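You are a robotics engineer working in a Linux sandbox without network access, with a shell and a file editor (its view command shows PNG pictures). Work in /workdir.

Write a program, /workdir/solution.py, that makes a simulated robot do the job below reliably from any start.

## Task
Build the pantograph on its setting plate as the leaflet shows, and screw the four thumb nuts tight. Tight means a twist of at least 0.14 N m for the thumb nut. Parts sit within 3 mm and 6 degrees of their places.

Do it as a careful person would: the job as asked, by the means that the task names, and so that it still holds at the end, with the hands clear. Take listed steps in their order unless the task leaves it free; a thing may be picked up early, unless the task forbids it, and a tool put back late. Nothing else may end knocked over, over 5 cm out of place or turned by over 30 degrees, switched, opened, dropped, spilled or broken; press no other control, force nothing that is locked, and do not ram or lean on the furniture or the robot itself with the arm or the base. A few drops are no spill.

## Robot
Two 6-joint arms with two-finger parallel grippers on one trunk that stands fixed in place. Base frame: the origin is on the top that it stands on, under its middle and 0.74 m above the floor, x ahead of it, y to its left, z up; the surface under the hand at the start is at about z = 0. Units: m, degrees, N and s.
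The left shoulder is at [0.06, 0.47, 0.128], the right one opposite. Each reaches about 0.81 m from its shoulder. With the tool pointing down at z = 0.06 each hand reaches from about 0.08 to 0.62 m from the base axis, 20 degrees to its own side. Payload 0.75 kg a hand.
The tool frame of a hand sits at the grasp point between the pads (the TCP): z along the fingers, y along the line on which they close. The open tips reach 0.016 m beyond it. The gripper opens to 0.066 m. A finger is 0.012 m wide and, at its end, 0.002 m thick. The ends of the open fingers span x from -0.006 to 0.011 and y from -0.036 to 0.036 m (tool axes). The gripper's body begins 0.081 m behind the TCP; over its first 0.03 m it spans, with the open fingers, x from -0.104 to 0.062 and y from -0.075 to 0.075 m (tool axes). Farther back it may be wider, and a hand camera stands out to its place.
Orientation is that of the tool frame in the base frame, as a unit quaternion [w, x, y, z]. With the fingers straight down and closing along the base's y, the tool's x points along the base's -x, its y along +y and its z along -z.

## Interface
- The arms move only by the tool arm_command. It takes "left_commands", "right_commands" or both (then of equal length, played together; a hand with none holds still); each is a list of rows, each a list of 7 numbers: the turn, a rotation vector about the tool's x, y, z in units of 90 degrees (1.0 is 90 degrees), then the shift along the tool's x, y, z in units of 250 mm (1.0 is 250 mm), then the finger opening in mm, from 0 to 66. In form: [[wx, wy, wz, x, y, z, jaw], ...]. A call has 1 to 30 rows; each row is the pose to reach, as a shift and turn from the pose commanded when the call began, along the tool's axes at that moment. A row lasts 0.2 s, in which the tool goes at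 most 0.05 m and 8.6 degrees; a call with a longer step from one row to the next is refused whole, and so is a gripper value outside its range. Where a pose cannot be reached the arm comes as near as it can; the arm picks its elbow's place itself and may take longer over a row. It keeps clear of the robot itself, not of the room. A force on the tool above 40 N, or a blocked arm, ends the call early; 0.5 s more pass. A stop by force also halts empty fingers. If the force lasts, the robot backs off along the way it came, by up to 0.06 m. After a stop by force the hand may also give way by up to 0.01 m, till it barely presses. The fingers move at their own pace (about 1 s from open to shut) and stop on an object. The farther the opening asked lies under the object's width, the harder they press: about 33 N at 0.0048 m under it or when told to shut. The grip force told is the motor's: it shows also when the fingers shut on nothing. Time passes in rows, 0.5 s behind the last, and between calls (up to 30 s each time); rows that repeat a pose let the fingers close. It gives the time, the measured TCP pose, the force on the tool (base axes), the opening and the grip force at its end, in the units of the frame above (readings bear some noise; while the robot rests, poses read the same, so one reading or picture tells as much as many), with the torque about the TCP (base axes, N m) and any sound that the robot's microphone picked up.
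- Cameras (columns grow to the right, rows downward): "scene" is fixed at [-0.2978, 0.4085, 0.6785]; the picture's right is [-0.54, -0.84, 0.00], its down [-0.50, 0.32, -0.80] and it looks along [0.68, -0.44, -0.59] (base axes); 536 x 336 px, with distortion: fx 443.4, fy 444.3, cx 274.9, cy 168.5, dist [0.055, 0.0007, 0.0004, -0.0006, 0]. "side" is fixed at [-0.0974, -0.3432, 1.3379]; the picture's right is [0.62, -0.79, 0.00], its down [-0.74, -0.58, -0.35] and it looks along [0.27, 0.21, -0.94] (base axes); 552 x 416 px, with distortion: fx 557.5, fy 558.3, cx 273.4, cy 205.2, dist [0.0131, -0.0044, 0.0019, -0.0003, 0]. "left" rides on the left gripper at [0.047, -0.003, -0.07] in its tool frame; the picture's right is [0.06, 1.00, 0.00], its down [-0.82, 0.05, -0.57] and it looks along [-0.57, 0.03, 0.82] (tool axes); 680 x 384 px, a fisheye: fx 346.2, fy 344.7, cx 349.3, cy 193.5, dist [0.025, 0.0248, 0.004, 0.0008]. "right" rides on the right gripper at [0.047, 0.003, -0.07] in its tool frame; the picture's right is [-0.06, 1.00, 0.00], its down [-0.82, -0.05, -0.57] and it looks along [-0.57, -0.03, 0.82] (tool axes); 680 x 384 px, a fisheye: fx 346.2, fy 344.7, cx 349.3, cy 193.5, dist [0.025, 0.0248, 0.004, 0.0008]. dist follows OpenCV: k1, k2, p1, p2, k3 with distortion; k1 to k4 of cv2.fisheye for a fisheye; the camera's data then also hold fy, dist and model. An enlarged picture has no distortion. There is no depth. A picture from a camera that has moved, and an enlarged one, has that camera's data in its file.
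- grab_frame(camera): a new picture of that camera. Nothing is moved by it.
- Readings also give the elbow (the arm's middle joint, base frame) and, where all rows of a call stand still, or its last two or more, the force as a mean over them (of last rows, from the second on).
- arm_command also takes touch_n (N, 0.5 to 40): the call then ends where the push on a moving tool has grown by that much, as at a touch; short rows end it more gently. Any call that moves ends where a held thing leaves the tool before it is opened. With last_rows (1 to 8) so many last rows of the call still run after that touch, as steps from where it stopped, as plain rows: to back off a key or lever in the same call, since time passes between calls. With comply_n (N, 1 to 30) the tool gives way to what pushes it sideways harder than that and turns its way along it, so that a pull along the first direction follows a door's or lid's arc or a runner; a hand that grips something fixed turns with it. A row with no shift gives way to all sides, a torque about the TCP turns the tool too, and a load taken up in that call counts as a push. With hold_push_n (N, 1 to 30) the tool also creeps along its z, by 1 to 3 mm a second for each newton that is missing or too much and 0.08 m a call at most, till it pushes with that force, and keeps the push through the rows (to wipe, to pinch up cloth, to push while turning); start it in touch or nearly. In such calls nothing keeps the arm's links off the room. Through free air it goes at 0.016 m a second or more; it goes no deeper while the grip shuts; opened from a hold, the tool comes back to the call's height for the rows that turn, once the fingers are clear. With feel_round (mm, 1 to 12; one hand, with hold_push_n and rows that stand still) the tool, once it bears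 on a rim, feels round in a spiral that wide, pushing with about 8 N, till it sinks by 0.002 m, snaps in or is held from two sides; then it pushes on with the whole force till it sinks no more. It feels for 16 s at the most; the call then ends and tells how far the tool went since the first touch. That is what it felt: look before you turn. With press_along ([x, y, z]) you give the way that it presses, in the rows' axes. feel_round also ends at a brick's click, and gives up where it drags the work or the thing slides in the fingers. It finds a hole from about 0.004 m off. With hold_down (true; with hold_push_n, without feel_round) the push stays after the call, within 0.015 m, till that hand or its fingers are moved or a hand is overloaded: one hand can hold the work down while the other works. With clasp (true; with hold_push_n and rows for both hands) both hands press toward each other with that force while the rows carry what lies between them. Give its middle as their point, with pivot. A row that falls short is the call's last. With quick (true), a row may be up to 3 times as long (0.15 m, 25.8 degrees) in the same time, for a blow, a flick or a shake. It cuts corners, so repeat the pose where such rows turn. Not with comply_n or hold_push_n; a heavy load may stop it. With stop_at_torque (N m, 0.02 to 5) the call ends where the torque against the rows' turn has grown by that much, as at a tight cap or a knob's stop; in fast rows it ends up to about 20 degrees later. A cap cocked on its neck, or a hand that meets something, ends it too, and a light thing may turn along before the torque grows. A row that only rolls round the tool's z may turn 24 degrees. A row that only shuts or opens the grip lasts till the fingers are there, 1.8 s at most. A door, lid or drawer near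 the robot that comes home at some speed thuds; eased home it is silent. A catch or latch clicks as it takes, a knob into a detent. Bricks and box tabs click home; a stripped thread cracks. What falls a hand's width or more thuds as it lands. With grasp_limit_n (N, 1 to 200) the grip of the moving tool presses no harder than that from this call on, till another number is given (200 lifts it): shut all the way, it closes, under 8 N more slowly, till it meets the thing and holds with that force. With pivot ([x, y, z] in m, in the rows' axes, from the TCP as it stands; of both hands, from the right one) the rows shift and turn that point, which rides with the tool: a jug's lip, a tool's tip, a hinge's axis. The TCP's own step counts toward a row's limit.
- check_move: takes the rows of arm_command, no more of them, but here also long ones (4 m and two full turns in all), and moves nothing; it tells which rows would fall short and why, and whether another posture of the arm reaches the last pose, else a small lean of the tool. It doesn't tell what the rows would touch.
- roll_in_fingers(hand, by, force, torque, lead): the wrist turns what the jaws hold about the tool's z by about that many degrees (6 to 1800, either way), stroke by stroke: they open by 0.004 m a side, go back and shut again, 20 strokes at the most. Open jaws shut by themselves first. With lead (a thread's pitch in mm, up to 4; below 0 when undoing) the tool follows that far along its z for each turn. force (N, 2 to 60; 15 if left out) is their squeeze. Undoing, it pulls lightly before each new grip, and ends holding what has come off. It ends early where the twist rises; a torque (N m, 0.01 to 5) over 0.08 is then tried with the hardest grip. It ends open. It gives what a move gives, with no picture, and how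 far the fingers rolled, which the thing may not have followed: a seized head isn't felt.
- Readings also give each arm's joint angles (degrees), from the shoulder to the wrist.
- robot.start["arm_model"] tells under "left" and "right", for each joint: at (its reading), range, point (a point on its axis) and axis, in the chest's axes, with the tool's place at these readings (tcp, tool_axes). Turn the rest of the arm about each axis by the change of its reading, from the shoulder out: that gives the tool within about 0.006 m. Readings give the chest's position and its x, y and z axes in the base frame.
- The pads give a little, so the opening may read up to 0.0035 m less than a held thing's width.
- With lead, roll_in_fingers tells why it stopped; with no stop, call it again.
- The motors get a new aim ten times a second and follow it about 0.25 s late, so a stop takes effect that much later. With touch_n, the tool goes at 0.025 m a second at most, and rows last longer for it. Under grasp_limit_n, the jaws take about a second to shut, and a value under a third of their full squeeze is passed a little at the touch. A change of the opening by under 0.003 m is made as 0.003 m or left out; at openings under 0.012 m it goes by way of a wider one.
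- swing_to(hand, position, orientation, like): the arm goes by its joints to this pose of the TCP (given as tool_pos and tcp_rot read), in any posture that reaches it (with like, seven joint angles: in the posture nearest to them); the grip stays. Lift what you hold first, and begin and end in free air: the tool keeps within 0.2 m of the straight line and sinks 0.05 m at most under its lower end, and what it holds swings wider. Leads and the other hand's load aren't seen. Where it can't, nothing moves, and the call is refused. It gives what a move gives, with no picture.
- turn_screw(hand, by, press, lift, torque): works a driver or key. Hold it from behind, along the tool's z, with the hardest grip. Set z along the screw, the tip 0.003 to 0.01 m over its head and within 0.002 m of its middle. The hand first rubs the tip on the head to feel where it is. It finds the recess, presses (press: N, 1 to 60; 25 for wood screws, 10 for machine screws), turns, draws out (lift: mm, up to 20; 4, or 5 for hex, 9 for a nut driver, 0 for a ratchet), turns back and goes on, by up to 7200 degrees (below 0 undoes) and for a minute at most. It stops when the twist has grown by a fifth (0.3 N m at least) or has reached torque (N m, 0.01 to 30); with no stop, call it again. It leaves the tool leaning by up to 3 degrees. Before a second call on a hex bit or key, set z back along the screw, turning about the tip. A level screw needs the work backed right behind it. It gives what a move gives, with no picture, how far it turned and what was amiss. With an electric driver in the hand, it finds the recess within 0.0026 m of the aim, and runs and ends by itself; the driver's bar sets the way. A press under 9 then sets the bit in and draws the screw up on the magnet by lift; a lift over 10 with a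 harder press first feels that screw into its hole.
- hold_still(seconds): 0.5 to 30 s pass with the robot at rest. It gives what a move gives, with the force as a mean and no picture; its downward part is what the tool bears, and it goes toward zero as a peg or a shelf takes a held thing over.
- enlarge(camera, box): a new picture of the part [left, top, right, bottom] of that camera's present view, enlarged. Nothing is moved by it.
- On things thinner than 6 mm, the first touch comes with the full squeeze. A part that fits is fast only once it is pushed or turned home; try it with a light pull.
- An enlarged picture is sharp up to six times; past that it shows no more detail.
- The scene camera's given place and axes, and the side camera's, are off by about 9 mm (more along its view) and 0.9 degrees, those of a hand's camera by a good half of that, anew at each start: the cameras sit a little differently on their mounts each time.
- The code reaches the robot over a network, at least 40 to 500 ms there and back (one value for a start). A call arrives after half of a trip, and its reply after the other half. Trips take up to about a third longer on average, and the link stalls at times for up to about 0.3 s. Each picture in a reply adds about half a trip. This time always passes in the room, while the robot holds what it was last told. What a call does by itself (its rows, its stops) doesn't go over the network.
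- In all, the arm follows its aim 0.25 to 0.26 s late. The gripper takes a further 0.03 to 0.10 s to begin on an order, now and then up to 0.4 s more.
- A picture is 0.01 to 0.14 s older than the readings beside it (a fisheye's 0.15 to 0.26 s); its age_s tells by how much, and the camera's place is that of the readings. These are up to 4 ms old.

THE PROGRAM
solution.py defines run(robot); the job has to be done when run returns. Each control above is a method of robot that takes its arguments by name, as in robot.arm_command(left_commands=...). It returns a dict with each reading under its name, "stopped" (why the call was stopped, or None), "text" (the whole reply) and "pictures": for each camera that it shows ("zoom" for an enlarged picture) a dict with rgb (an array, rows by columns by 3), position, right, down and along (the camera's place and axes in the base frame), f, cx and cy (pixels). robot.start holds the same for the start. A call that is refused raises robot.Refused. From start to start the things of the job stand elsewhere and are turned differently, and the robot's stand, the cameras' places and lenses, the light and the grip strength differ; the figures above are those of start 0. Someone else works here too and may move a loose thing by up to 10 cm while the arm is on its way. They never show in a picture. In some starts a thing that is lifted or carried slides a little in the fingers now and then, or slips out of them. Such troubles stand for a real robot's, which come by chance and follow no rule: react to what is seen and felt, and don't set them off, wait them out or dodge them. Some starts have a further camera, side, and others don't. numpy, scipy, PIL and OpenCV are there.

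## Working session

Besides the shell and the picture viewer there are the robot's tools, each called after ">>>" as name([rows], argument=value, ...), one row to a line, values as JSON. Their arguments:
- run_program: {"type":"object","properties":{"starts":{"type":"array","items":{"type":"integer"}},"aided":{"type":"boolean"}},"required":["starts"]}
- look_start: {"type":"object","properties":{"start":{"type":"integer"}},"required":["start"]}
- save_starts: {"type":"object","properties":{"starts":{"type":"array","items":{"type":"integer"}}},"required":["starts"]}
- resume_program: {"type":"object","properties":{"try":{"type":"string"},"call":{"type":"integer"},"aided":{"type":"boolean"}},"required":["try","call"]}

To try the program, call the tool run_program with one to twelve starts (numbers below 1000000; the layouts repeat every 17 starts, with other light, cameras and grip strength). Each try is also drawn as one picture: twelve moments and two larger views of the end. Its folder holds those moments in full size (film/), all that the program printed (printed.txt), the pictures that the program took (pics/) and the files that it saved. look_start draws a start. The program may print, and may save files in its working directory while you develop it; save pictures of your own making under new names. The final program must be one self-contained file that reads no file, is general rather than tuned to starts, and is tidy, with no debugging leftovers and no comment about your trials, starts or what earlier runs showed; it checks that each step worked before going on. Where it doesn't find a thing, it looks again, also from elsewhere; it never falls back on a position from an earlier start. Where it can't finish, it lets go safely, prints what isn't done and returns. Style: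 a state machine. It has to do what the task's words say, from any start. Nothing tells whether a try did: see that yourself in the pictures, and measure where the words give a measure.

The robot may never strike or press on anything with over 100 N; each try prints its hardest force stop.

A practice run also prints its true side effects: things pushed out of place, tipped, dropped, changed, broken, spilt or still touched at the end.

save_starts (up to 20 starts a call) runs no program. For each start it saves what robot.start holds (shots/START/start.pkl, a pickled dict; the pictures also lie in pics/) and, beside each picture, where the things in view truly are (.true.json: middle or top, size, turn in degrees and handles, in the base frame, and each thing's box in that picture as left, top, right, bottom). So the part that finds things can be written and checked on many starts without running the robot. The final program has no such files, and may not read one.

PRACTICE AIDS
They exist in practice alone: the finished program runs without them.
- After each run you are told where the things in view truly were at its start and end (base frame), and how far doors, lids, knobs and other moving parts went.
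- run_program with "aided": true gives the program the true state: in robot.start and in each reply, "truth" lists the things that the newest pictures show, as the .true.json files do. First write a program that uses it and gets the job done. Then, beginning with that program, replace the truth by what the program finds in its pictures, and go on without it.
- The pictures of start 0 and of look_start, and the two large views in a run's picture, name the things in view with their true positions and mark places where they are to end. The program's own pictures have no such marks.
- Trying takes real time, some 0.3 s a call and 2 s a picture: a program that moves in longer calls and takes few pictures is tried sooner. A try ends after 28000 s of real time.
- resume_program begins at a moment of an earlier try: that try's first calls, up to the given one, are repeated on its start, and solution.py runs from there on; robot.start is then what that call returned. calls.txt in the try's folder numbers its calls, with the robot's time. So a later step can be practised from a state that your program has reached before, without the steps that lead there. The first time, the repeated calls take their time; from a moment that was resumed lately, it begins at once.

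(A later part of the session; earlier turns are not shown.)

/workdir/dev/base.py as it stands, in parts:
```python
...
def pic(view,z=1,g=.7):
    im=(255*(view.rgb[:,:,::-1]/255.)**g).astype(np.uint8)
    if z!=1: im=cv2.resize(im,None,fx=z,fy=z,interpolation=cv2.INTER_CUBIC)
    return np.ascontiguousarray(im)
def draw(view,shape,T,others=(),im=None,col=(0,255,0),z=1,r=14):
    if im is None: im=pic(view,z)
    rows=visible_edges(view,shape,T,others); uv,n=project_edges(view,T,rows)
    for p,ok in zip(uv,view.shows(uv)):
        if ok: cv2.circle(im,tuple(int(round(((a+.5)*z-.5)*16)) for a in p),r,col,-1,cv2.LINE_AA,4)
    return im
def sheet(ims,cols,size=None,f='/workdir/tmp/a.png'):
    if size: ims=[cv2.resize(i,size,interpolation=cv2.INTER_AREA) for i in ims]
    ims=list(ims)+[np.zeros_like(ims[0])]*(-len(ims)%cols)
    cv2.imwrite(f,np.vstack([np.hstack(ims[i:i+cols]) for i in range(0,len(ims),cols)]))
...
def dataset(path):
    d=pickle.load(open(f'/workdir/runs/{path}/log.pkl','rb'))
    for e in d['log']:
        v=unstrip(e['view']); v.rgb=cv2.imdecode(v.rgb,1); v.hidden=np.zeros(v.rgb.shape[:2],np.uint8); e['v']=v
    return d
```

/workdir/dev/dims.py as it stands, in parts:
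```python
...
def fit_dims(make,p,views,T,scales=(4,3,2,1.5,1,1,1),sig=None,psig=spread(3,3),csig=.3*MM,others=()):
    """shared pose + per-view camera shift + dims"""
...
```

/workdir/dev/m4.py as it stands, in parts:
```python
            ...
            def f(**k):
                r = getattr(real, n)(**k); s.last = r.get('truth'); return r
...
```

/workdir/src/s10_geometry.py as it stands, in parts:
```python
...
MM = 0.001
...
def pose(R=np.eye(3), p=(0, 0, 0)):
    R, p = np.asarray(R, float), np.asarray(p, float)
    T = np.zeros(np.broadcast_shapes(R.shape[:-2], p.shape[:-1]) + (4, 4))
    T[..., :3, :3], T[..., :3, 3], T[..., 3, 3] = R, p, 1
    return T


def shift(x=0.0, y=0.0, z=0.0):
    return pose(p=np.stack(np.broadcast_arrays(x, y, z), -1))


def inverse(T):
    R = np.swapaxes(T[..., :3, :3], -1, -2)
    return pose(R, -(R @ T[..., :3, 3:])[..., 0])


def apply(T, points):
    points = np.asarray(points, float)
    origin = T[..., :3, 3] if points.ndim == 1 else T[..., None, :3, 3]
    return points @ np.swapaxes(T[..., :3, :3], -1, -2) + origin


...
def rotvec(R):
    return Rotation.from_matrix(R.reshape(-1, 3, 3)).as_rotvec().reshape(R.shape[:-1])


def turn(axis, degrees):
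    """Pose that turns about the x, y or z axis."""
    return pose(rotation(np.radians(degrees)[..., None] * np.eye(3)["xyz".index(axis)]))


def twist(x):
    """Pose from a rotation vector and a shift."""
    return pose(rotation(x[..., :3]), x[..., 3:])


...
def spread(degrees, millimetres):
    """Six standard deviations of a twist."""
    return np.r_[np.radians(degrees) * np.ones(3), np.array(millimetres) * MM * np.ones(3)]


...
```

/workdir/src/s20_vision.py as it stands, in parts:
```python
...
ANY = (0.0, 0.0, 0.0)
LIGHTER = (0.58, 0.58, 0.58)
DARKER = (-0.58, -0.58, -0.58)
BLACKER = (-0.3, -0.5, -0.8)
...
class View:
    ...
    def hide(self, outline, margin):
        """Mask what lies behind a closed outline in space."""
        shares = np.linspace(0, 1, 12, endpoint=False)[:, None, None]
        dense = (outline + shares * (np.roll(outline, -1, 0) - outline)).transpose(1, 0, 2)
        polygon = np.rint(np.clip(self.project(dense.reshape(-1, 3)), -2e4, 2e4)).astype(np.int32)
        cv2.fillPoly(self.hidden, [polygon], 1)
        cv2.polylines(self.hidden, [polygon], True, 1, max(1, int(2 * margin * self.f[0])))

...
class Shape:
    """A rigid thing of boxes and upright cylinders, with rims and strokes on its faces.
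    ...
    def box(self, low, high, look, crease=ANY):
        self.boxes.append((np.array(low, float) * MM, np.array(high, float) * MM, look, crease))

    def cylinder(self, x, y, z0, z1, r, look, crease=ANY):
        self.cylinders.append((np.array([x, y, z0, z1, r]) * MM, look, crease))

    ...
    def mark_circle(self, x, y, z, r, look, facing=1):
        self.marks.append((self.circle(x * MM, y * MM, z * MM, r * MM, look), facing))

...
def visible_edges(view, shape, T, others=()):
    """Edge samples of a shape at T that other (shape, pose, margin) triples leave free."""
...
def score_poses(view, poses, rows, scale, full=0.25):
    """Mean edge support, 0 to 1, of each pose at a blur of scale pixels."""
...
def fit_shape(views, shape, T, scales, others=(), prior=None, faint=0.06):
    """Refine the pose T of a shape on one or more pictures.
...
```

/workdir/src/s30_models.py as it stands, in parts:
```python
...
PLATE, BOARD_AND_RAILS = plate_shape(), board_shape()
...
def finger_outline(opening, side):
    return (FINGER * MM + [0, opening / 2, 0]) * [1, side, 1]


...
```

View /workdir/tmp/a.png

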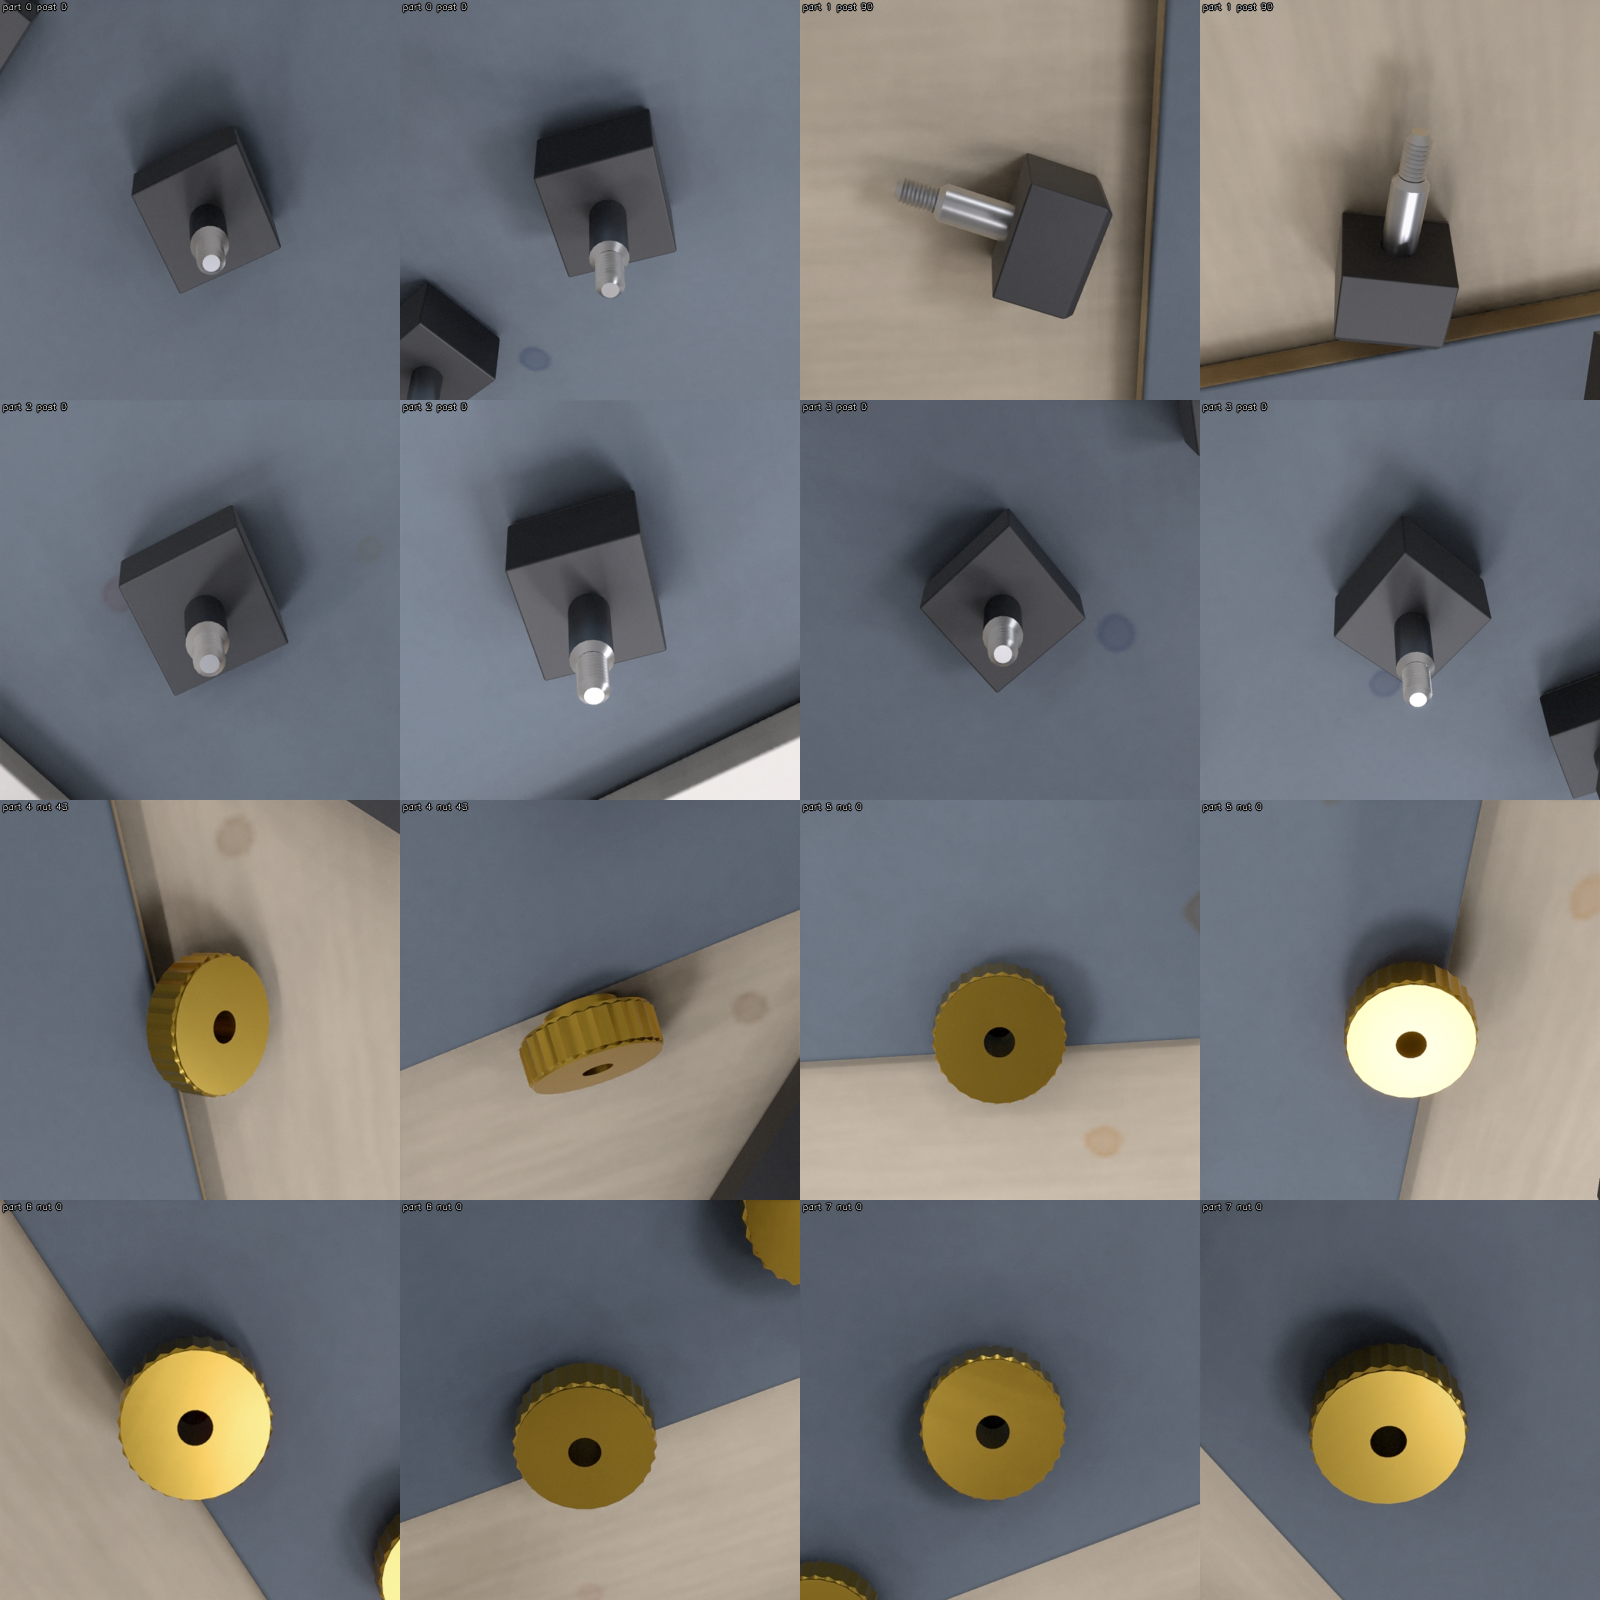

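View /workdir/start0/pics/000_scene.png

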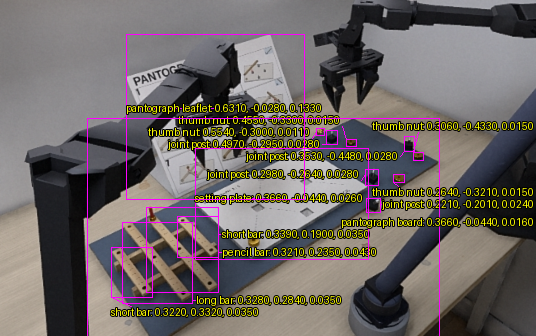

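```bash
cd /workdir/dev && cat > a4.py <<'EOF'
from base import *
from dims import fit_dims
d=dataset('010_start52'); W=d['W']
parts=[t for t in d['things'] if 'post' in t['name'] or 'nut' in t['name']]
print(parts[0],parts[1],parts[4],parts[5])
def mk(p):
    w,h,c,r1,z1,r2,z2,z3,r3,z1b=p
    s=Shape(.7*MM); s.box((-w,-w,c),(w,w,h),BLACKER)
    s.cylinder(0,0,h,z1,r1,ANY,None); s.cylinder(0,0,z1b,z2,r2,ANY,None); s.cylinder(0,0,z3-.1,z3,r3,LIGHTER,LIGHTER)
    return s
p0=[11,16,1.5,3.5,29.5,2.9,37.5,38.5,1.7,30.5]
ims=[]
for i in (0,2,3,1):
    t=parts[i]; vs=[e['v'] for e in d['log'] if e['tag'].startswith(f'part {i} ')]
    c=apply(W,t['centre']); best=None
    if t['tilt']==0: Ts=[pose(p=c-[0,0,.0192])@turn('z',a) for a in range(0,90,5)]
    else: Ts=[pose(p=c)@turn('z',a)@turn('y',90)@shift(z=-.019) for a in range(0,360,5)]
    sc=[sum(score_poses(v,T[None],visible_edges(v,mk(p0),T),8)[0] for v in vs) for T in Ts]
    T=Ts[np.argmax(sc)]; f=fit_shape(vs,mk(p0),T,(8,6,4,3,2,2)); print(f.support,f.T[:3,3]*1e3,c*1e3)
    p,T,vs2=fit_dims(mk,p0,vs,f.T,scales=(6,4,3,2,1.5,1.5),sig=[1,1,.01,.5,1,.5,.01,1,.5,.01])
    for v in vs2:
        im=draw(v,mk(p),T,z=2); ims.append(im[340:1020+100,290:1070])
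sheet(ims,4,(480,480))
EOF
python3 a4.py
```

```text
{'name': 'joint post', 'centre': [0.331, -0.354, 0.028], 'size': [0.022, 0.022, 0.038], 'yaw': 119.0, 'tilt': 0, 'foot_top_z': [0.009, 0.048], 'box': [264, 117, 274, 127]} {'name': 'joint post', 'centre': [0.401, -0.478, 0.011], 'size': [0.022, 0.022, 0.038], 'yaw': 156.0, 'tilt': 90, 'foot_top_z': [0.0, 0.022], 'box': [240, 83, 248, 95]} {'name': 'thumb nut', 'centre': [0.17, -0.375, 0.01], 'size': [0.024, 0.024, 0.011], 'yaw': 27.0, 'tilt': 43, 'foot_top_z': [-0.005, 0.025], 'box': [315, 109, 322, 117]} {'name': 'thumb nut', 'centre': [0.19, -0.284, 0.015], 'size': [0.024, 0.024, 0.011], 'yaw': 45.0, 'tilt': 0, 'foot_top_z': [0.009, 0.02], 'box': [311, 135, 319, 143]}
0.6873719683508237 [   2.6  -321.1    -9.71] [   3.37 -320.55    9.  ]
dims [10.8  18.26  1.5   3.49 30.22  3.27 37.5  40.45  1.48 30.5 ] +- [0.04 0.11 0.01 0.02 0.69 0.04 0.01 0.16 0.02 0.01] medres 0.53 pos [   2.38 -321.08  -11.55] rot [ 0.06 -0.14 32.73] cams [-0.1  -0.02 -0.04  0.1   0.02  0.06]
0.6740777612339347 [ -75.18 -223.76   -9.89] [ -73.65 -222.68    9.  ]
dims [10.83 16.57  1.5   3.48 29.51  2.36 37.5  38.64  1.49 30.5 ] +- [0.04 0.09 0.01 0.02 0.2  0.03 0.01 0.11 0.03 0.01] medres 0.59 pos [ -75.23 -223.8   -10.11] rot [-0.1   0.34 72.79] cams [-0.13  0.03  0.08  0.13 -0.03 -0.08]
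0.6257348691179344 [  52.99 -348.1   -10.2 ] [  54.34 -347.05    9.  ]
dims [10.88 17.52  1.5   3.51 29.91  3.47 37.5  39.81  1.5  30.5 ] +- [0.04 0.09 0.01 0.02 0.76 0.03 0.01 0.13 0.02 0.01] medres 0.28 pos [  53.03 -347.81  -11.77] rot [-0.17 -0.2  58.64] cams [-0.26 -0.18 -0.08  0.26  0.18  0.09]
0.5449606700496559 [  86.74 -422.01   -8.66] [  81.85 -439.36   -8.  ]
dims [10.89 16.13  1.5   3.5  29.27  2.18 37.5  37.53  2.06 30.5 ] +- [0.03 0.05 0.01 0.02 0.09 0.05 0.01 0.11 0.1  0.01] medres 0.61 pos [  86.69 -422.22   -7.72] rot [ 83.89  58.02 -84.26] cams [-0.07 -0.42 -0.16  0.07  0.42  0.15]
```

View /workdir/tmp/a.png

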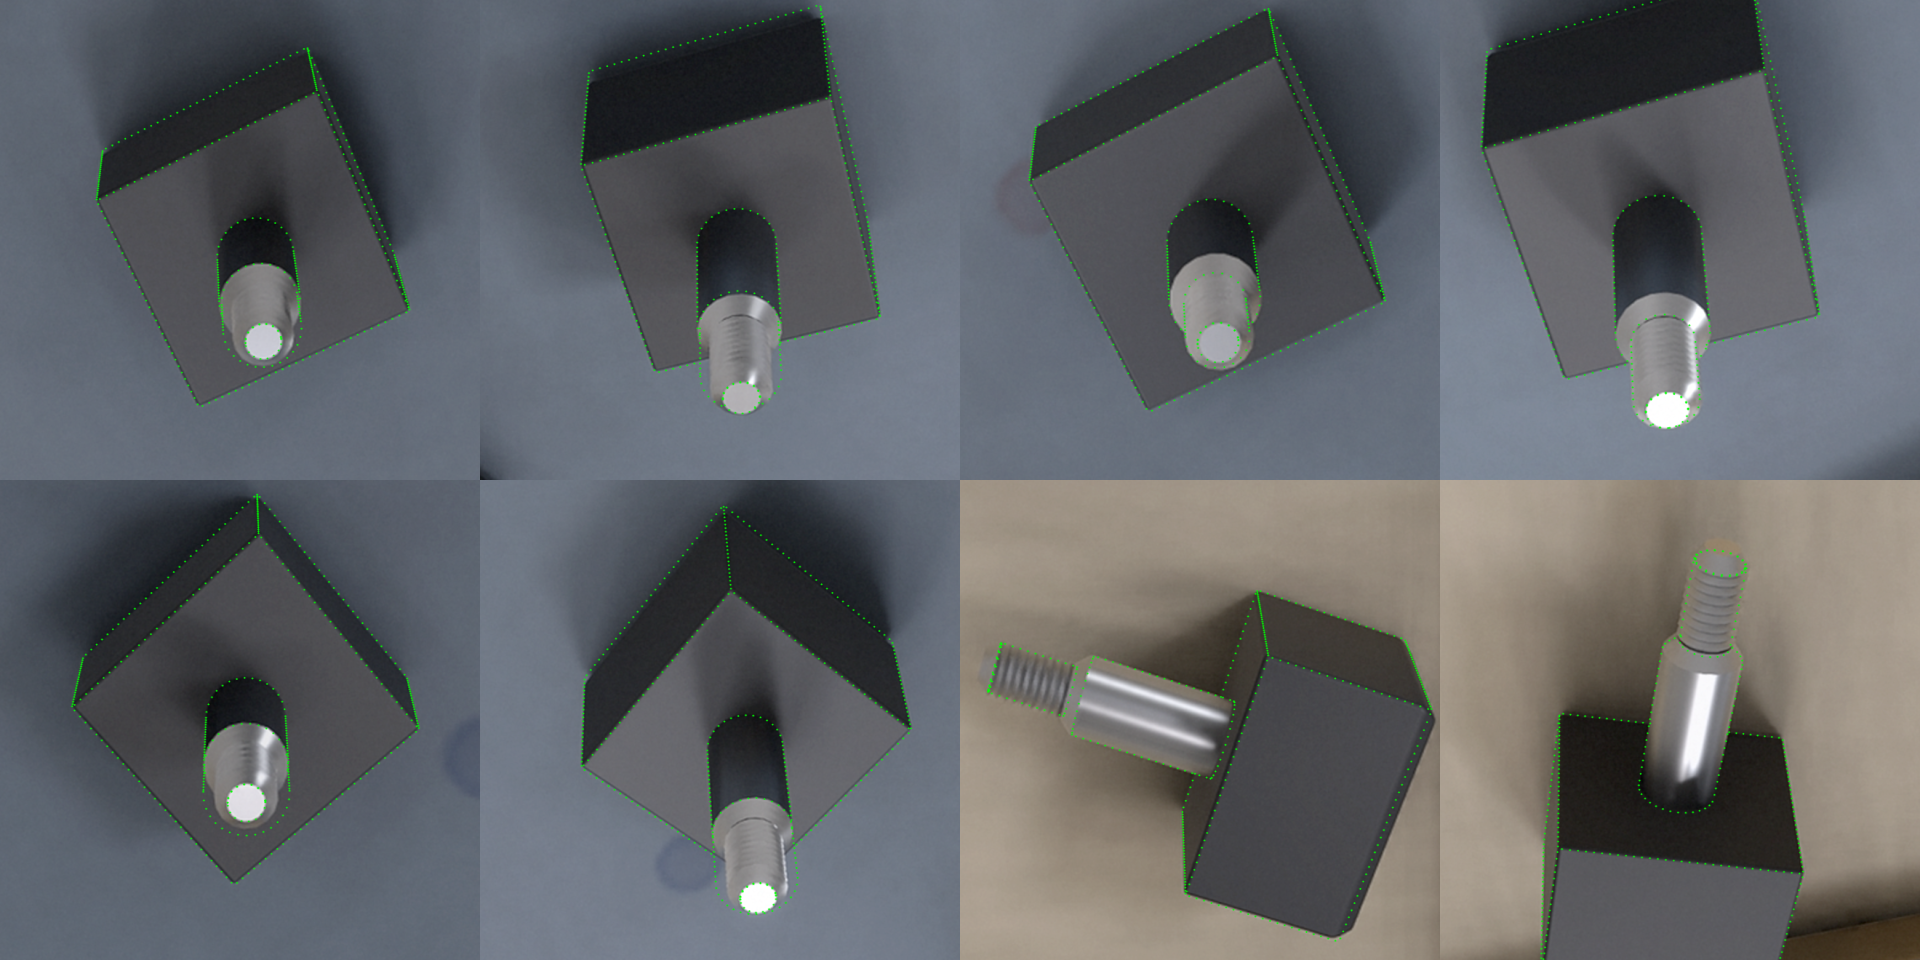

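```bash
cd /workdir/dev && cat > a5.py <<'EOF'
from base import *
ims=[]
for n in ('010_start52','011_start142','011_start236'):
    d=dataset(n)
    for e in d['log']:
        if e['tag']=='bars': ims.append(draw(e['v'],BOARD_AND_RAILS,np.eye(4),im=pic(e['v'])) if 0 else pic(e['v']))
    print([(t['name'],t['size'],apply(d['W'],t['centre'])*1e3,t['foot_top_z']) for t in d['things'] if 'bar' in t['name'] or 'board' in t['name'] or 'plate' in t['name']])
sheet(ims,3)
EOF
python3 a5.py
```

```text
[('long bar', [0.246, 0.018, 0.007], array([ -2.07, 330.66,  16.  ]), [0.031, 0.038]), ('short bar', [0.134, 0.018, 0.007], array([ -1.43, 235.47,  16.  ]), [0.031, 0.038]), ('pencil bar', [0.246, 0.018, 0.056], array([-13.76, 282.73,  24.  ]), [0.015, 0.071]), ('short bar', [0.134, 0.018, 0.007], array([ -2.43, 378.75,  16.  ]), [0.031, 0.038]), ('setting plate', [0.35, 0.22, 0.033], array([0., 0., 7.]), [0.009, 0.042]), ('pantograph board', [0.82, 0.3, 0.031], array([ 0.,  0., -3.]), [0.0, 0.031])]
[('long bar', [0.246, 0.018, 0.007], array([ -2.51, 329.29,  16.  ]), [0.031, 0.038]), ('short bar', [0.134, 0.018, 0.007], array([ -1.79, 235.21,  16.  ]), [0.031, 0.038]), ('pencil bar', [0.246, 0.018, 0.056], array([-14.18, 281.67,  24.  ]), [0.015, 0.071]), ('short bar', [0.134, 0.018, 0.007], array([ -2.83, 377.33,  16.  ]), [0.031, 0.038]), ('setting plate', [0.35, 0.22, 0.033], array([0., 0., 7.]), [0.009, 0.042]), ('pantograph board', [0.82, 0.3, 0.031], array([ 0.,  0., -3.]), [0.0, 0.031])]
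[('long bar', [0.246, 0.018, 0.007], array([  2.13, 329.19,  16.  ]), [0.031, 0.038]), ('short bar', [0.134, 0.018, 0.007], array([  1.6 , 234.55,  16.  ]), [0.031, 0.038]), ('pencil bar', [0.246, 0.018, 0.056], array([-10.78, 281.41,  24.  ]), [0.015, 0.071]), ('short bar', [0.134, 0.018, 0.007], array([  2.03, 377.57,  16.  ]), [0.031, 0.038]), ('setting plate', [0.35, 0.22, 0.033], array([ 0., -0.,  7.]), [0.009, 0.042]), ('pantograph board', [0.82, 0.3, 0.031], array([ 0., -0., -3.]), [0.0, 0.031])]
```

View /workdir/tmp/a.png

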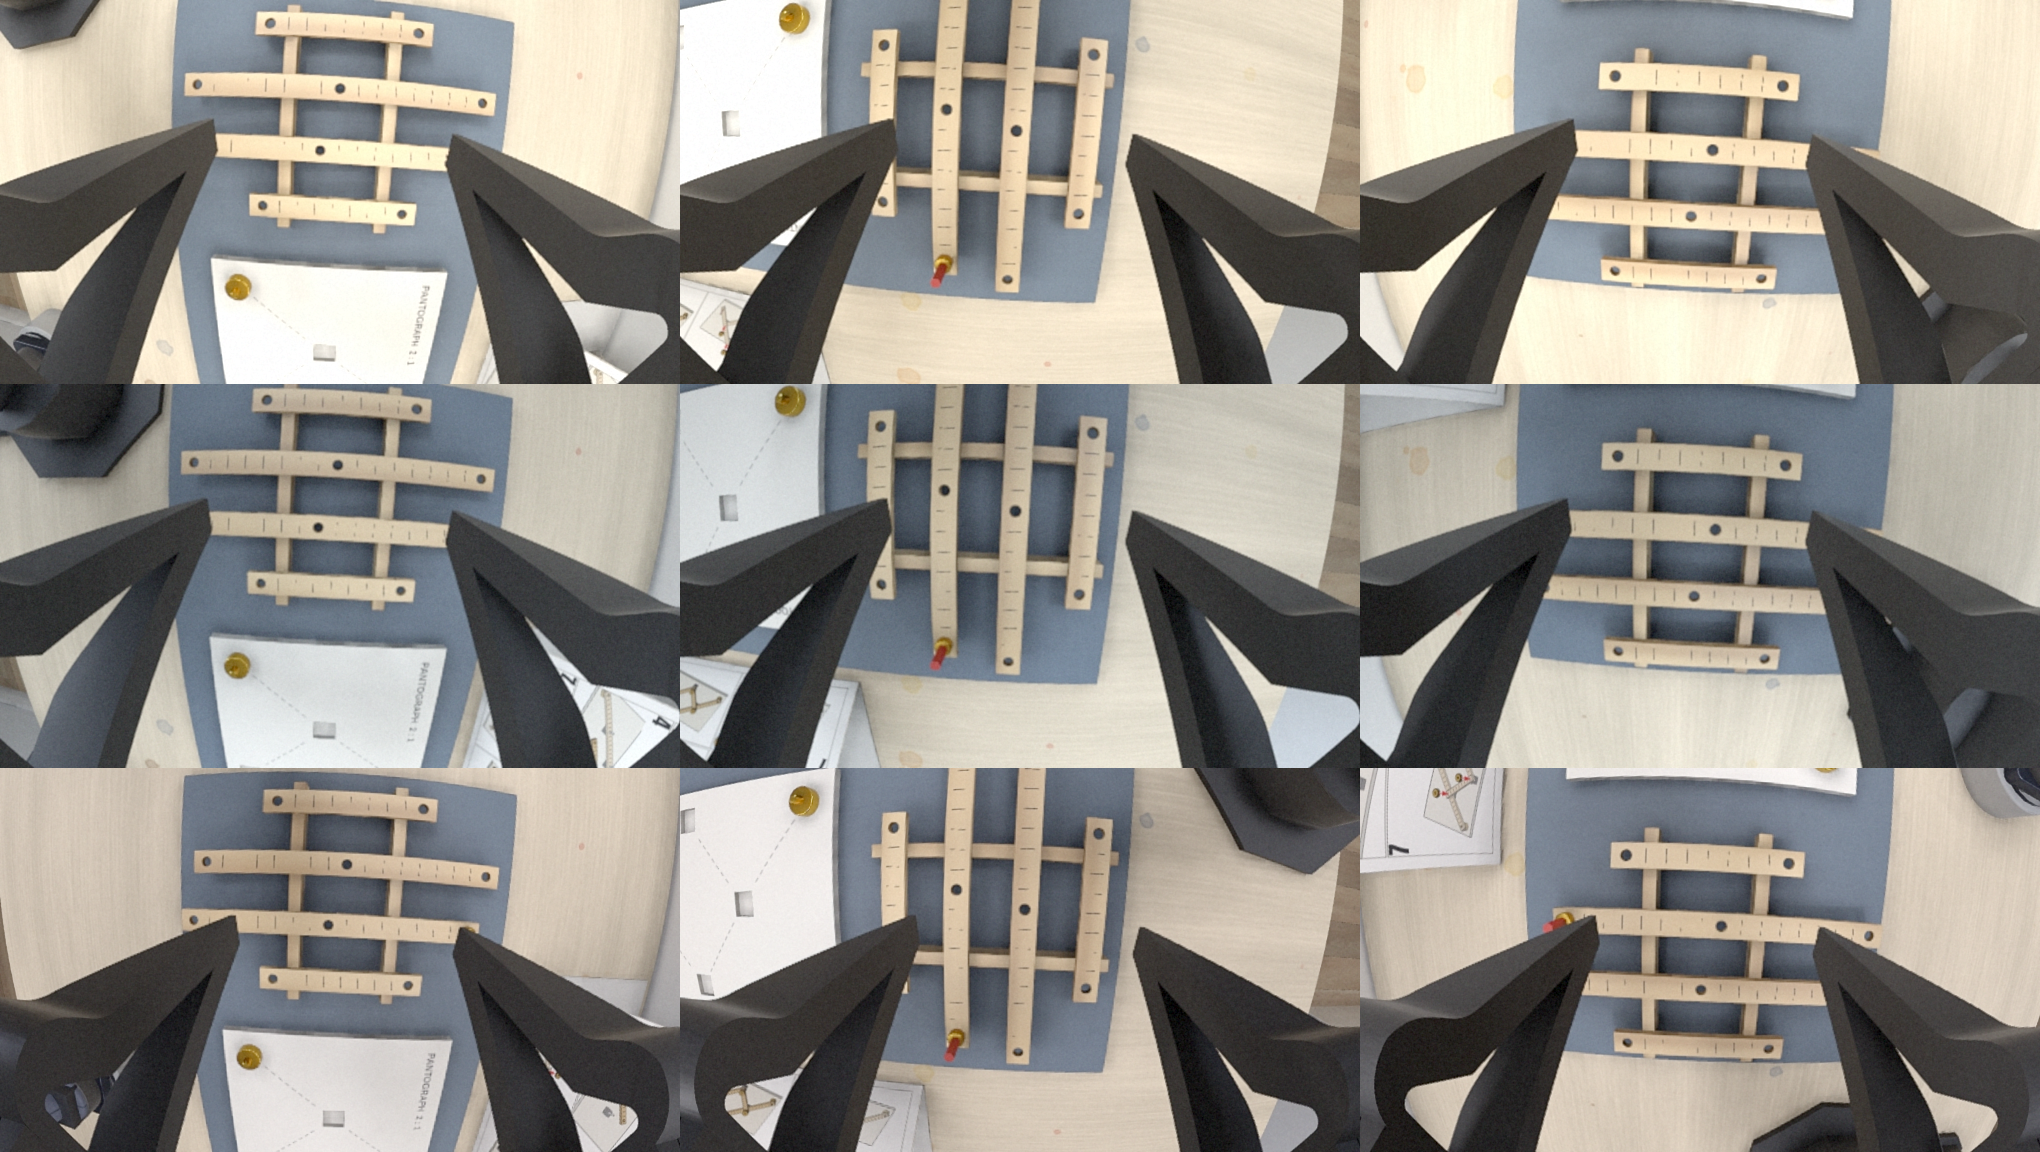

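```bash
cd /workdir/dev && cat > a6.py <<'EOF'
from base import *
from dims import fit_dims
WOOD=(0.75,0.45,-0.1)
def bar(p,holes,pencil=False):
    L,w,r,t=p[:4]; s=Shape(3*MM); s.box((-L,-w,0),(L,w,t),WOOD,LIGHTER and None)
    for x in holes: s.mark_circle(x,0,t,r,DARKER)
    return s
ims=[]
for n in ('010_start52','011_start142','011_start236'):
    d=dataset(n); vs=[]
    for e in d['log']:
        if e['tag']=='bars':
            v=e['v']; tool=v.pose@inverse(d['cal']['left']['given_mount']@twist(d['cal']['left']['x'][6:12]))
            for s in (-1,1): v.hide(apply(tool,finger_outline(e['width'],s)),.006)
            vs.append(v)
    placed=[]
    for t in d['things']:
        if 'bar' not in t['name']: continue
        c=apply(d['W'],t['centre']); T=shift(c[0],c[1],.012)
        holes={'long':(-112.5,0,112.5),'shor':(-56.25,56.25),'penc':(-112.5,0)}[t['name'][:4]]; L=67 if t['name'][0]=='s' else 123.3
        mk=lambda p:bar(p,holes); p0=[L,9,4.1,7]
        f=fit_shape(vs,mk(p0),T,(8,6,4,3,2,2)); print(t['name'],f.support)
        p,T,_=fit_dims(mk,p0,vs,f.T,scales=(1.5,1,1,1),sig=[1,1,1,.01]); placed.append((mk(p),T,1*MM))
    def rails(p):
        x,w,y0,y1,z=p; s=Shape(3*MM)
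        for k in (-1,1): s.box((k*x-w,y0,-10),(k*x+w,y1,z),WOOD,None)
        return s
    p,T,_=fit_dims(rails,[36,5,218,395,12],vs,np.eye(4),scales=(3,2,1.5,1,1),sig=[3,2,5,5,.3],psig=spread(.2,.5),others=placed)
    for v in vs[:2]:
        im=draw(v,rails(p),T,placed,z=2,col=(0,0,255))
        for s,Tb,_ in placed: draw(v,s,Tb,im=im,z=2)
        ims.append(im[:,300:1100])
sheet(ims[:4],2)
EOF
python3 a6.py
```

```text
long bar 0.8714805480205651
dims [123.31   9.04   3.87   7.  ] +- [0.3  0.05 0.09 0.01] medres 0.16 pos [  0.14 329.61   9.85] rot [ 0.31 -0.1   0.03] cams [ 0.12 -0.08  0.12  0.01  0.49  0.04 -0.13 -0.41 -0.14]
short bar 0.8313331957026205
dims [66.94  8.71  3.74  7.  ] +- [0.22 0.07 0.11 0.01] medres 0.29 pos [  0.33 233.32  10.97] rot [-12.24  -0.19   0.14] cams [ 0.18  0.04  0.06 -0.01  0.33 -0.13 -0.17 -0.38  0.06]
pencil bar 0.8063477855740172
dims [122.72   8.63   3.65   7.  ] +- [0.73 0.07 0.12 0.01] medres 0.26 pos [-11.81 281.06  13.9 ] rot [-7.18 -0.    0.08] cams [ 0.04 -0.17 -0.02  0.04  0.23 -0.02 -0.08 -0.06  0.05]
short bar 0.904672205582525
dims [67.17  8.88  3.99  7.  ] +- [0.21 0.07 0.09 0.01] medres 0.17 pos [  0.06 378.79   9.55] rot [10.81 -0.38 -0.  ] cams [ 0.08 -0.14  0.02  0.01  0.32  0.1  -0.09 -0.18 -0.12]
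dims [ 41.17   3.36 214.67 396.05  11.98] +- [0.17 0.07 0.69 0.88 0.3 ] medres 0.31 pos [ 0.21 -0.02  0.04] rot [ 0.04 -0.    0.02] cams [ 0.21 -0.04  0.08  0.07  0.02 -0.   -0.35  0.03 -0.1 ]
long bar 0.9290838852399237
dims [123.54   9.06   3.82   7.  ] +- [0.29 0.05 0.08 0.01] medres 0.13 pos [ -0.28 330.47   8.78] rot [0.16 0.15 0.02] cams [-0.05 -0.2  -0.07  0.17  0.22  0.07 -0.12 -0.02 -0.  ]
short bar 0.885163183344735
dims [67.28  8.95  3.86  7.  ] +- [0.18 0.08 0.09 0.01] medres 0.18 pos [ -0.22 234.93   8.79] rot [ 0.07  0.33 -0.08] cams [ 0.01 -0.12  0.07  0.11  0.01  0.07 -0.12  0.11 -0.14]
pencil bar 0.8113371467968775
dims [123.06   8.73   3.72   7.  ] +- [0.69 0.07 0.14 0.01] medres 0.24 pos [-12.33 281.95  10.05] rot [-2.59  0.09 -0.  ] cams [ 0.01 -0.18 -0.02  0.1   0.24  0.03 -0.11 -0.05 -0.02]
short bar 0.8859404452320702
dims [67.3   8.88  3.95  7.  ] +- [0.21 0.07 0.09 0.01] medres 0.19 pos [ -0.28 379.7    8.45] rot [ 9.45 -0.06 -0.01] cams [ 0.02 -0.32 -0.09  0.17  0.17  0.05 -0.19  0.15  0.04]
dims [ 41.21   3.35 214.98 396.87  11.96] +- [0.18 0.07 0.75 0.94 0.3 ] medres 0.33 pos [-0.24 -0.01 -0.01] rot [-0.01 -0.05  0.01] cams [ 0.08  0.    0.02  0.29  0.    0.07 -0.29  0.   -0.09]
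long bar 0.7093651906417233
dims [123.34   8.97   3.87   7.  ] +- [0.3  0.07 0.09 0.01] medres 0.15 pos [ -0.06 329.59  10.28] rot [-2.42 -0.11  0.08] cams [ 0.34 -0.57  0.09 -0.24  0.61 -0.09 -0.11 -0.03 -0.01]
short bar 0.7445039828395755
dims [67.1   8.78  3.93  7.  ] +- [0.23 0.09 0.11 0.01] medres 0.29 pos [  0.15 233.78  10.23] rot [-7.03  0.43  0.13] cams [ 0.36 -0.31  0.15 -0.21  0.35 -0.12 -0.16 -0.04 -0.02]
pencil bar 0.6923397467096493
dims [122.78   8.58   3.86   7.  ] +- [0.41 0.05 0.11 0.01] medres 0.19 pos [-11.88 281.51  11.38] rot [ 0.1  -0.45  0.09] cams [ 0.17 -0.56  0.08 -0.03  0.72 -0.11 -0.13 -0.16  0.03]
short bar 0.7325201990907703
dims [67.19  8.73  3.94  7.  ] +- [0.2  0.08 0.09 0.01] medres 0.20 pos [ -0.05 378.72   9.84] rot [ 5.55 -0.04  0.14] cams [ 0.31 -0.54 -0.08 -0.2   0.41  0.05 -0.11  0.14  0.03]
dims [ 41.24   3.33 214.3  394.9   11.99] +- [0.17 0.07 0.7  0.75 0.3 ] medres 0.31 pos [ 0.28 -0.04  0.08] rot [ 0.06 -0.02  0.07] cams [ 0.33  0.02  0.06 -0.19 -0.03 -0.01 -0.24  0.02 -0.07]
```

View /workdir/tmp/a.png

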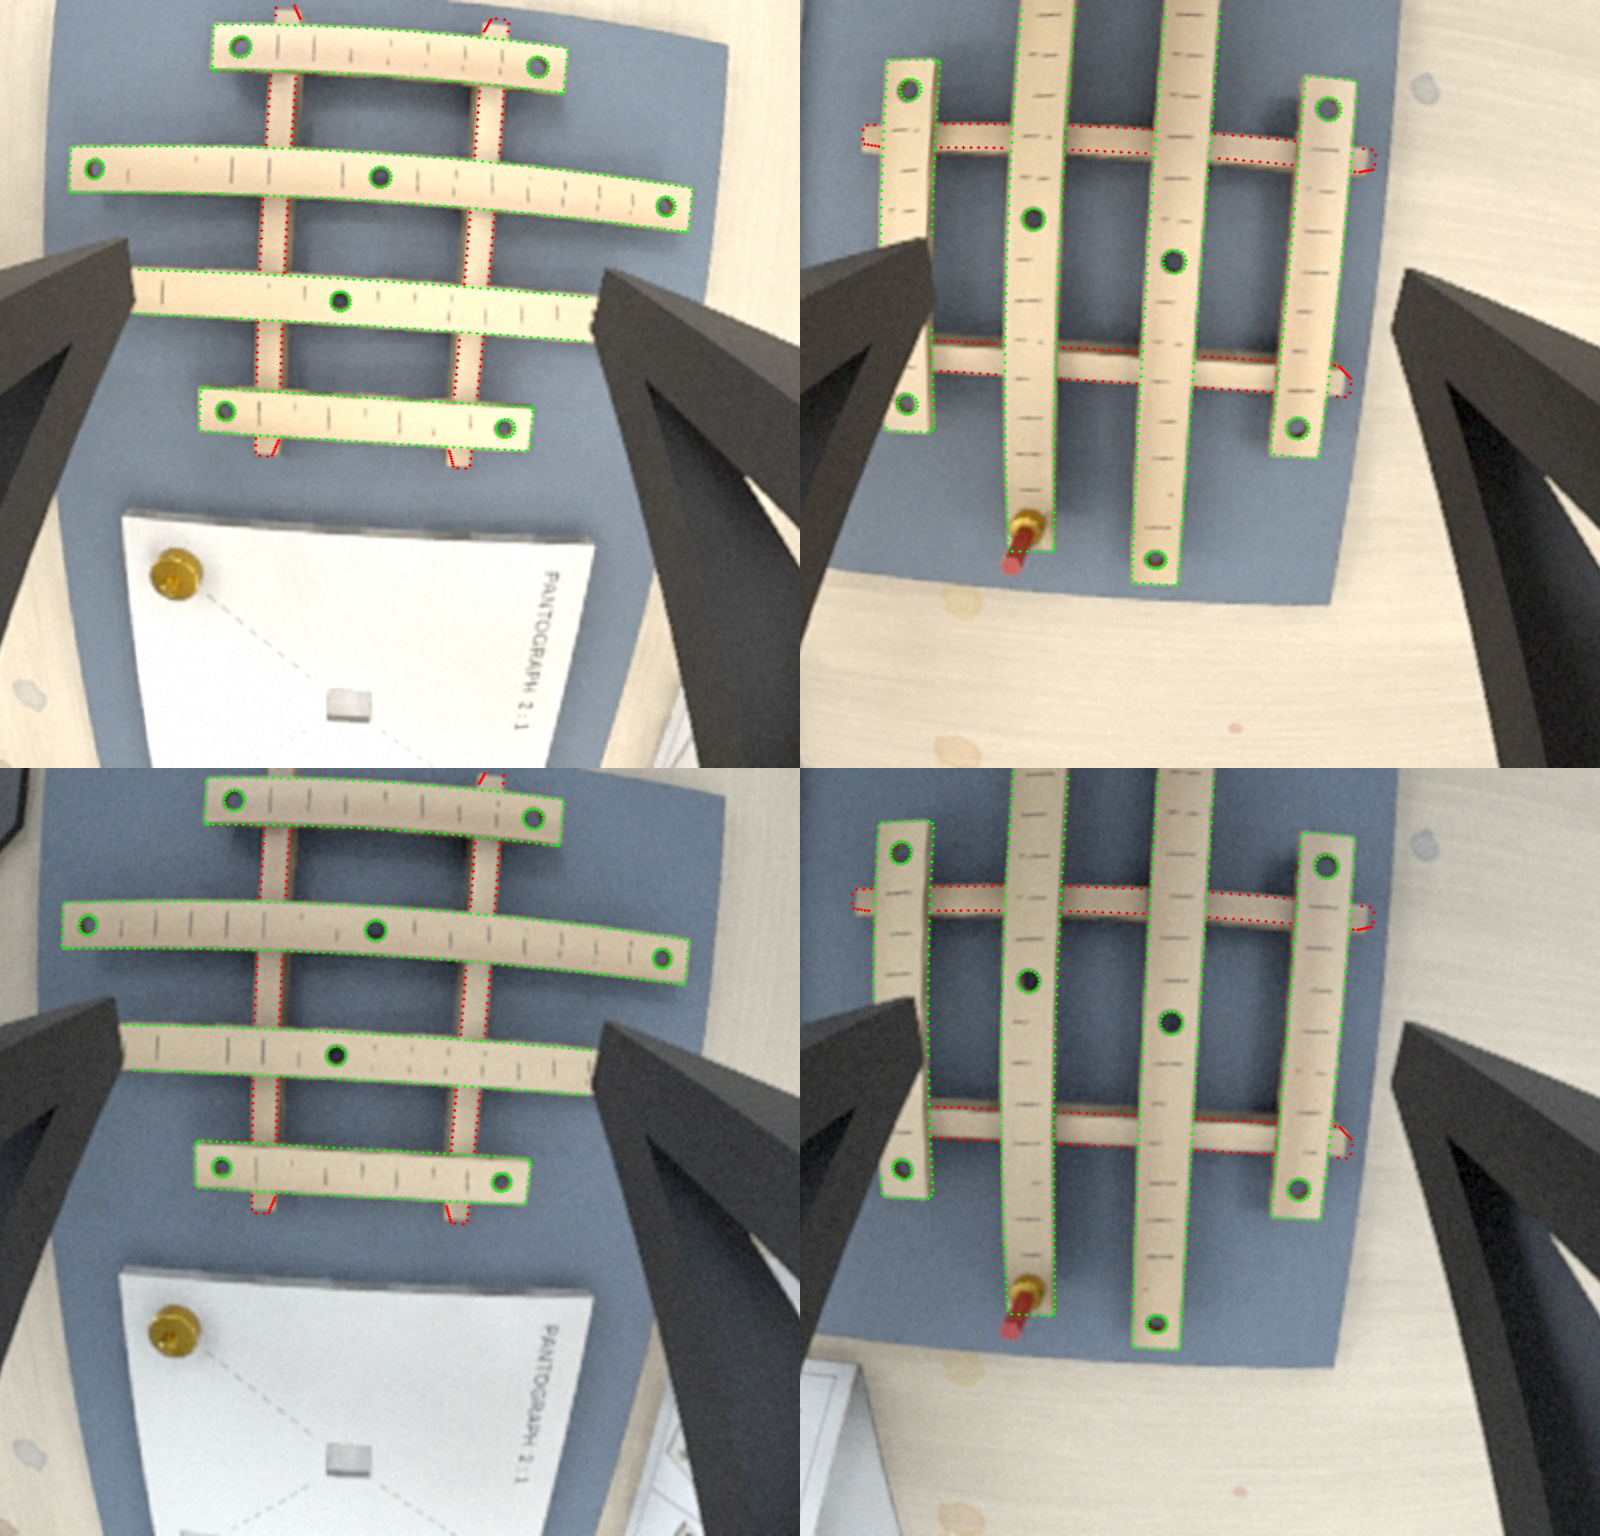

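```bash
cd /workdir/dev && cat > a6.py <<'EOF'
from base import *
from dims import fit_dims
WOOD=(0.75,0.45,-0.1)
def bar(p,holes,pencil=False):
    L,w,r,t=p[:4]; s=Shape(3*MM); 
    if sys.argv[1]=='top': s.box((-L,-w,t-.01),(L,w,t),LIGHTER,None)
    else: s.box((-L,-w,0),(L,w,t),(0.9,0.1,-0.8),LIGHTER)
    for x in holes: s.mark_circle(x,0,t,r,DARKER)
    return s
ims=[]
for n in ('010_start52','011_start142','011_start236','010_start70'):
    d=dataset(n); vs=[]
    for e in d['log']:
        if e['tag']=='bars':
            v=e['v']; tool=v.pose@inverse(d['cal']['left']['given_mount']@twist(d['cal']['left']['x'][6:12]))
            for s in (-1,1): v.hide(apply(tool,finger_outline(e['width'],s)),.006)
            vs.append(v)
    for t in d['things']:
        if 'bar' not in t['name']: continue
        c=apply(d['W'],t['centre']); T=shift(c[0],c[1],.012)
        holes={'long':(-112.5,0,112.5),'shor':(-56.25,56.25),'penc':(-112.5,0)}[t['name'][:4]]; L=67.05 if t['name'][0]=='s' else 123.3
        mk=lambda p:bar(p,holes); p0=[L,9,4.,7]
        f=fit_shape(vs,mk(p0),T,(8,6,4,3,2,2),prior=(T,np.eye(4),spread((.3,5,5),10))); print(t['name'],'%.2f'%f.support,f.T[:3,3]*1e3,np.degrees(rotvec(f.T[:3,:3])))
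EOF
python3 a6.py top; python3 a6.py box
```

```text
long bar 0.97 [ -1.55 329.32  12.03] [-0.04 -0.57 -0.01]
short bar 0.88 [  0.6  234.85  11.76] [0.01 0.77 0.1 ]
pencil bar 0.97 [-12.84 281.54  11.85] [ 0.01 -0.41  0.09]
short bar 0.90 [  0.54 376.83  12.32] [-0.05 -0.48 -0.08]
long bar 0.98 [ -0.32 330.37   9.15] [ 0.04  0.11 -0.01]
short bar 0.94 [ -0.31 235.01   8.73] [-0.01  0.27 -0.06]
pencil bar 0.96 [-12.28 282.17   8.88] [ 0.    0.13 -0.01]
short bar 0.97 [ -0.29 378.36   9.41] [-0.02  0.22  0.11]
long bar 0.73 [ -1.18 329.86  10.02] [-0.01 -1.09 -0.26]
short bar 0.79 [  0.42 234.46   9.69] [0.01 2.13 0.09]
pencil bar 0.67 [-12.37 281.3   11.06] [ 0.02 -0.64  0.05]
short bar 0.90 [  0.11 377.78  10.45] [-0.04  0.05  0.16]
long bar 1.00 [ -0.22 330.47   9.67] [-0.    0.    0.02]
short bar 0.96 [  0.03 235.22   9.29] [0.02 0.01 0.08]
pencil bar 0.99 [-12.47 282.3    9.13] [-0.02 -0.44  0.01]
short bar 0.96 [ -0.1  378.46   9.92] [-0.05 -0.12 -0.03]
long bar 0.82 [  0.12 329.5   11.27] [ 0.03 -0.7  -0.05]
short bar 0.80 [  0.56 234.79  11.62] [-0.02  0.82  0.08]
pencil bar 0.80 [-11.6  281.52  12.12] [-0.   -0.14  0.09]
short bar 0.85 [  0.4  376.86  12.18] [-0.08 -0.32 -0.01]
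long bar 0.88 [ -0.3  330.43   8.8 ] [ 0.08  0.07 -0.01]
short bar 0.88 [ -0.26 234.97   8.6 ] [-0.03  0.33 -0.05]
pencil bar 0.81 [-12.24 282.16   8.85] [ 0.01  0.13 -0.01]
short bar 0.92 [ -0.23 378.33   9.45] [-0.05  0.3   0.14]
long bar 0.73 [ -0.41 329.86  10.02] [-0.02 -0.71 -0.18]
short bar 0.69 [  0.48 234.46  10.03] [0.   2.03 0.09]
pencil bar 0.66 [-11.81 281.33  10.97] [ 0.08 -0.46  0.07]
short bar 0.80 [  0.05 377.75  10.51] [-0.04 -0.26 -0.03]
long bar 0.90 [ -0.2  330.49   9.49] [-0.    0.01  0.02]
short bar 0.88 [  0.02 235.2    9.29] [0.01 0.08 0.06]
pencil bar 0.84 [-12.11 282.35   9.38] [ 0.02 -0.28 -0.02]
short bar 0.91 [ -0.09 378.39  10.11] [-0.09 -0.28 -0.07]
```

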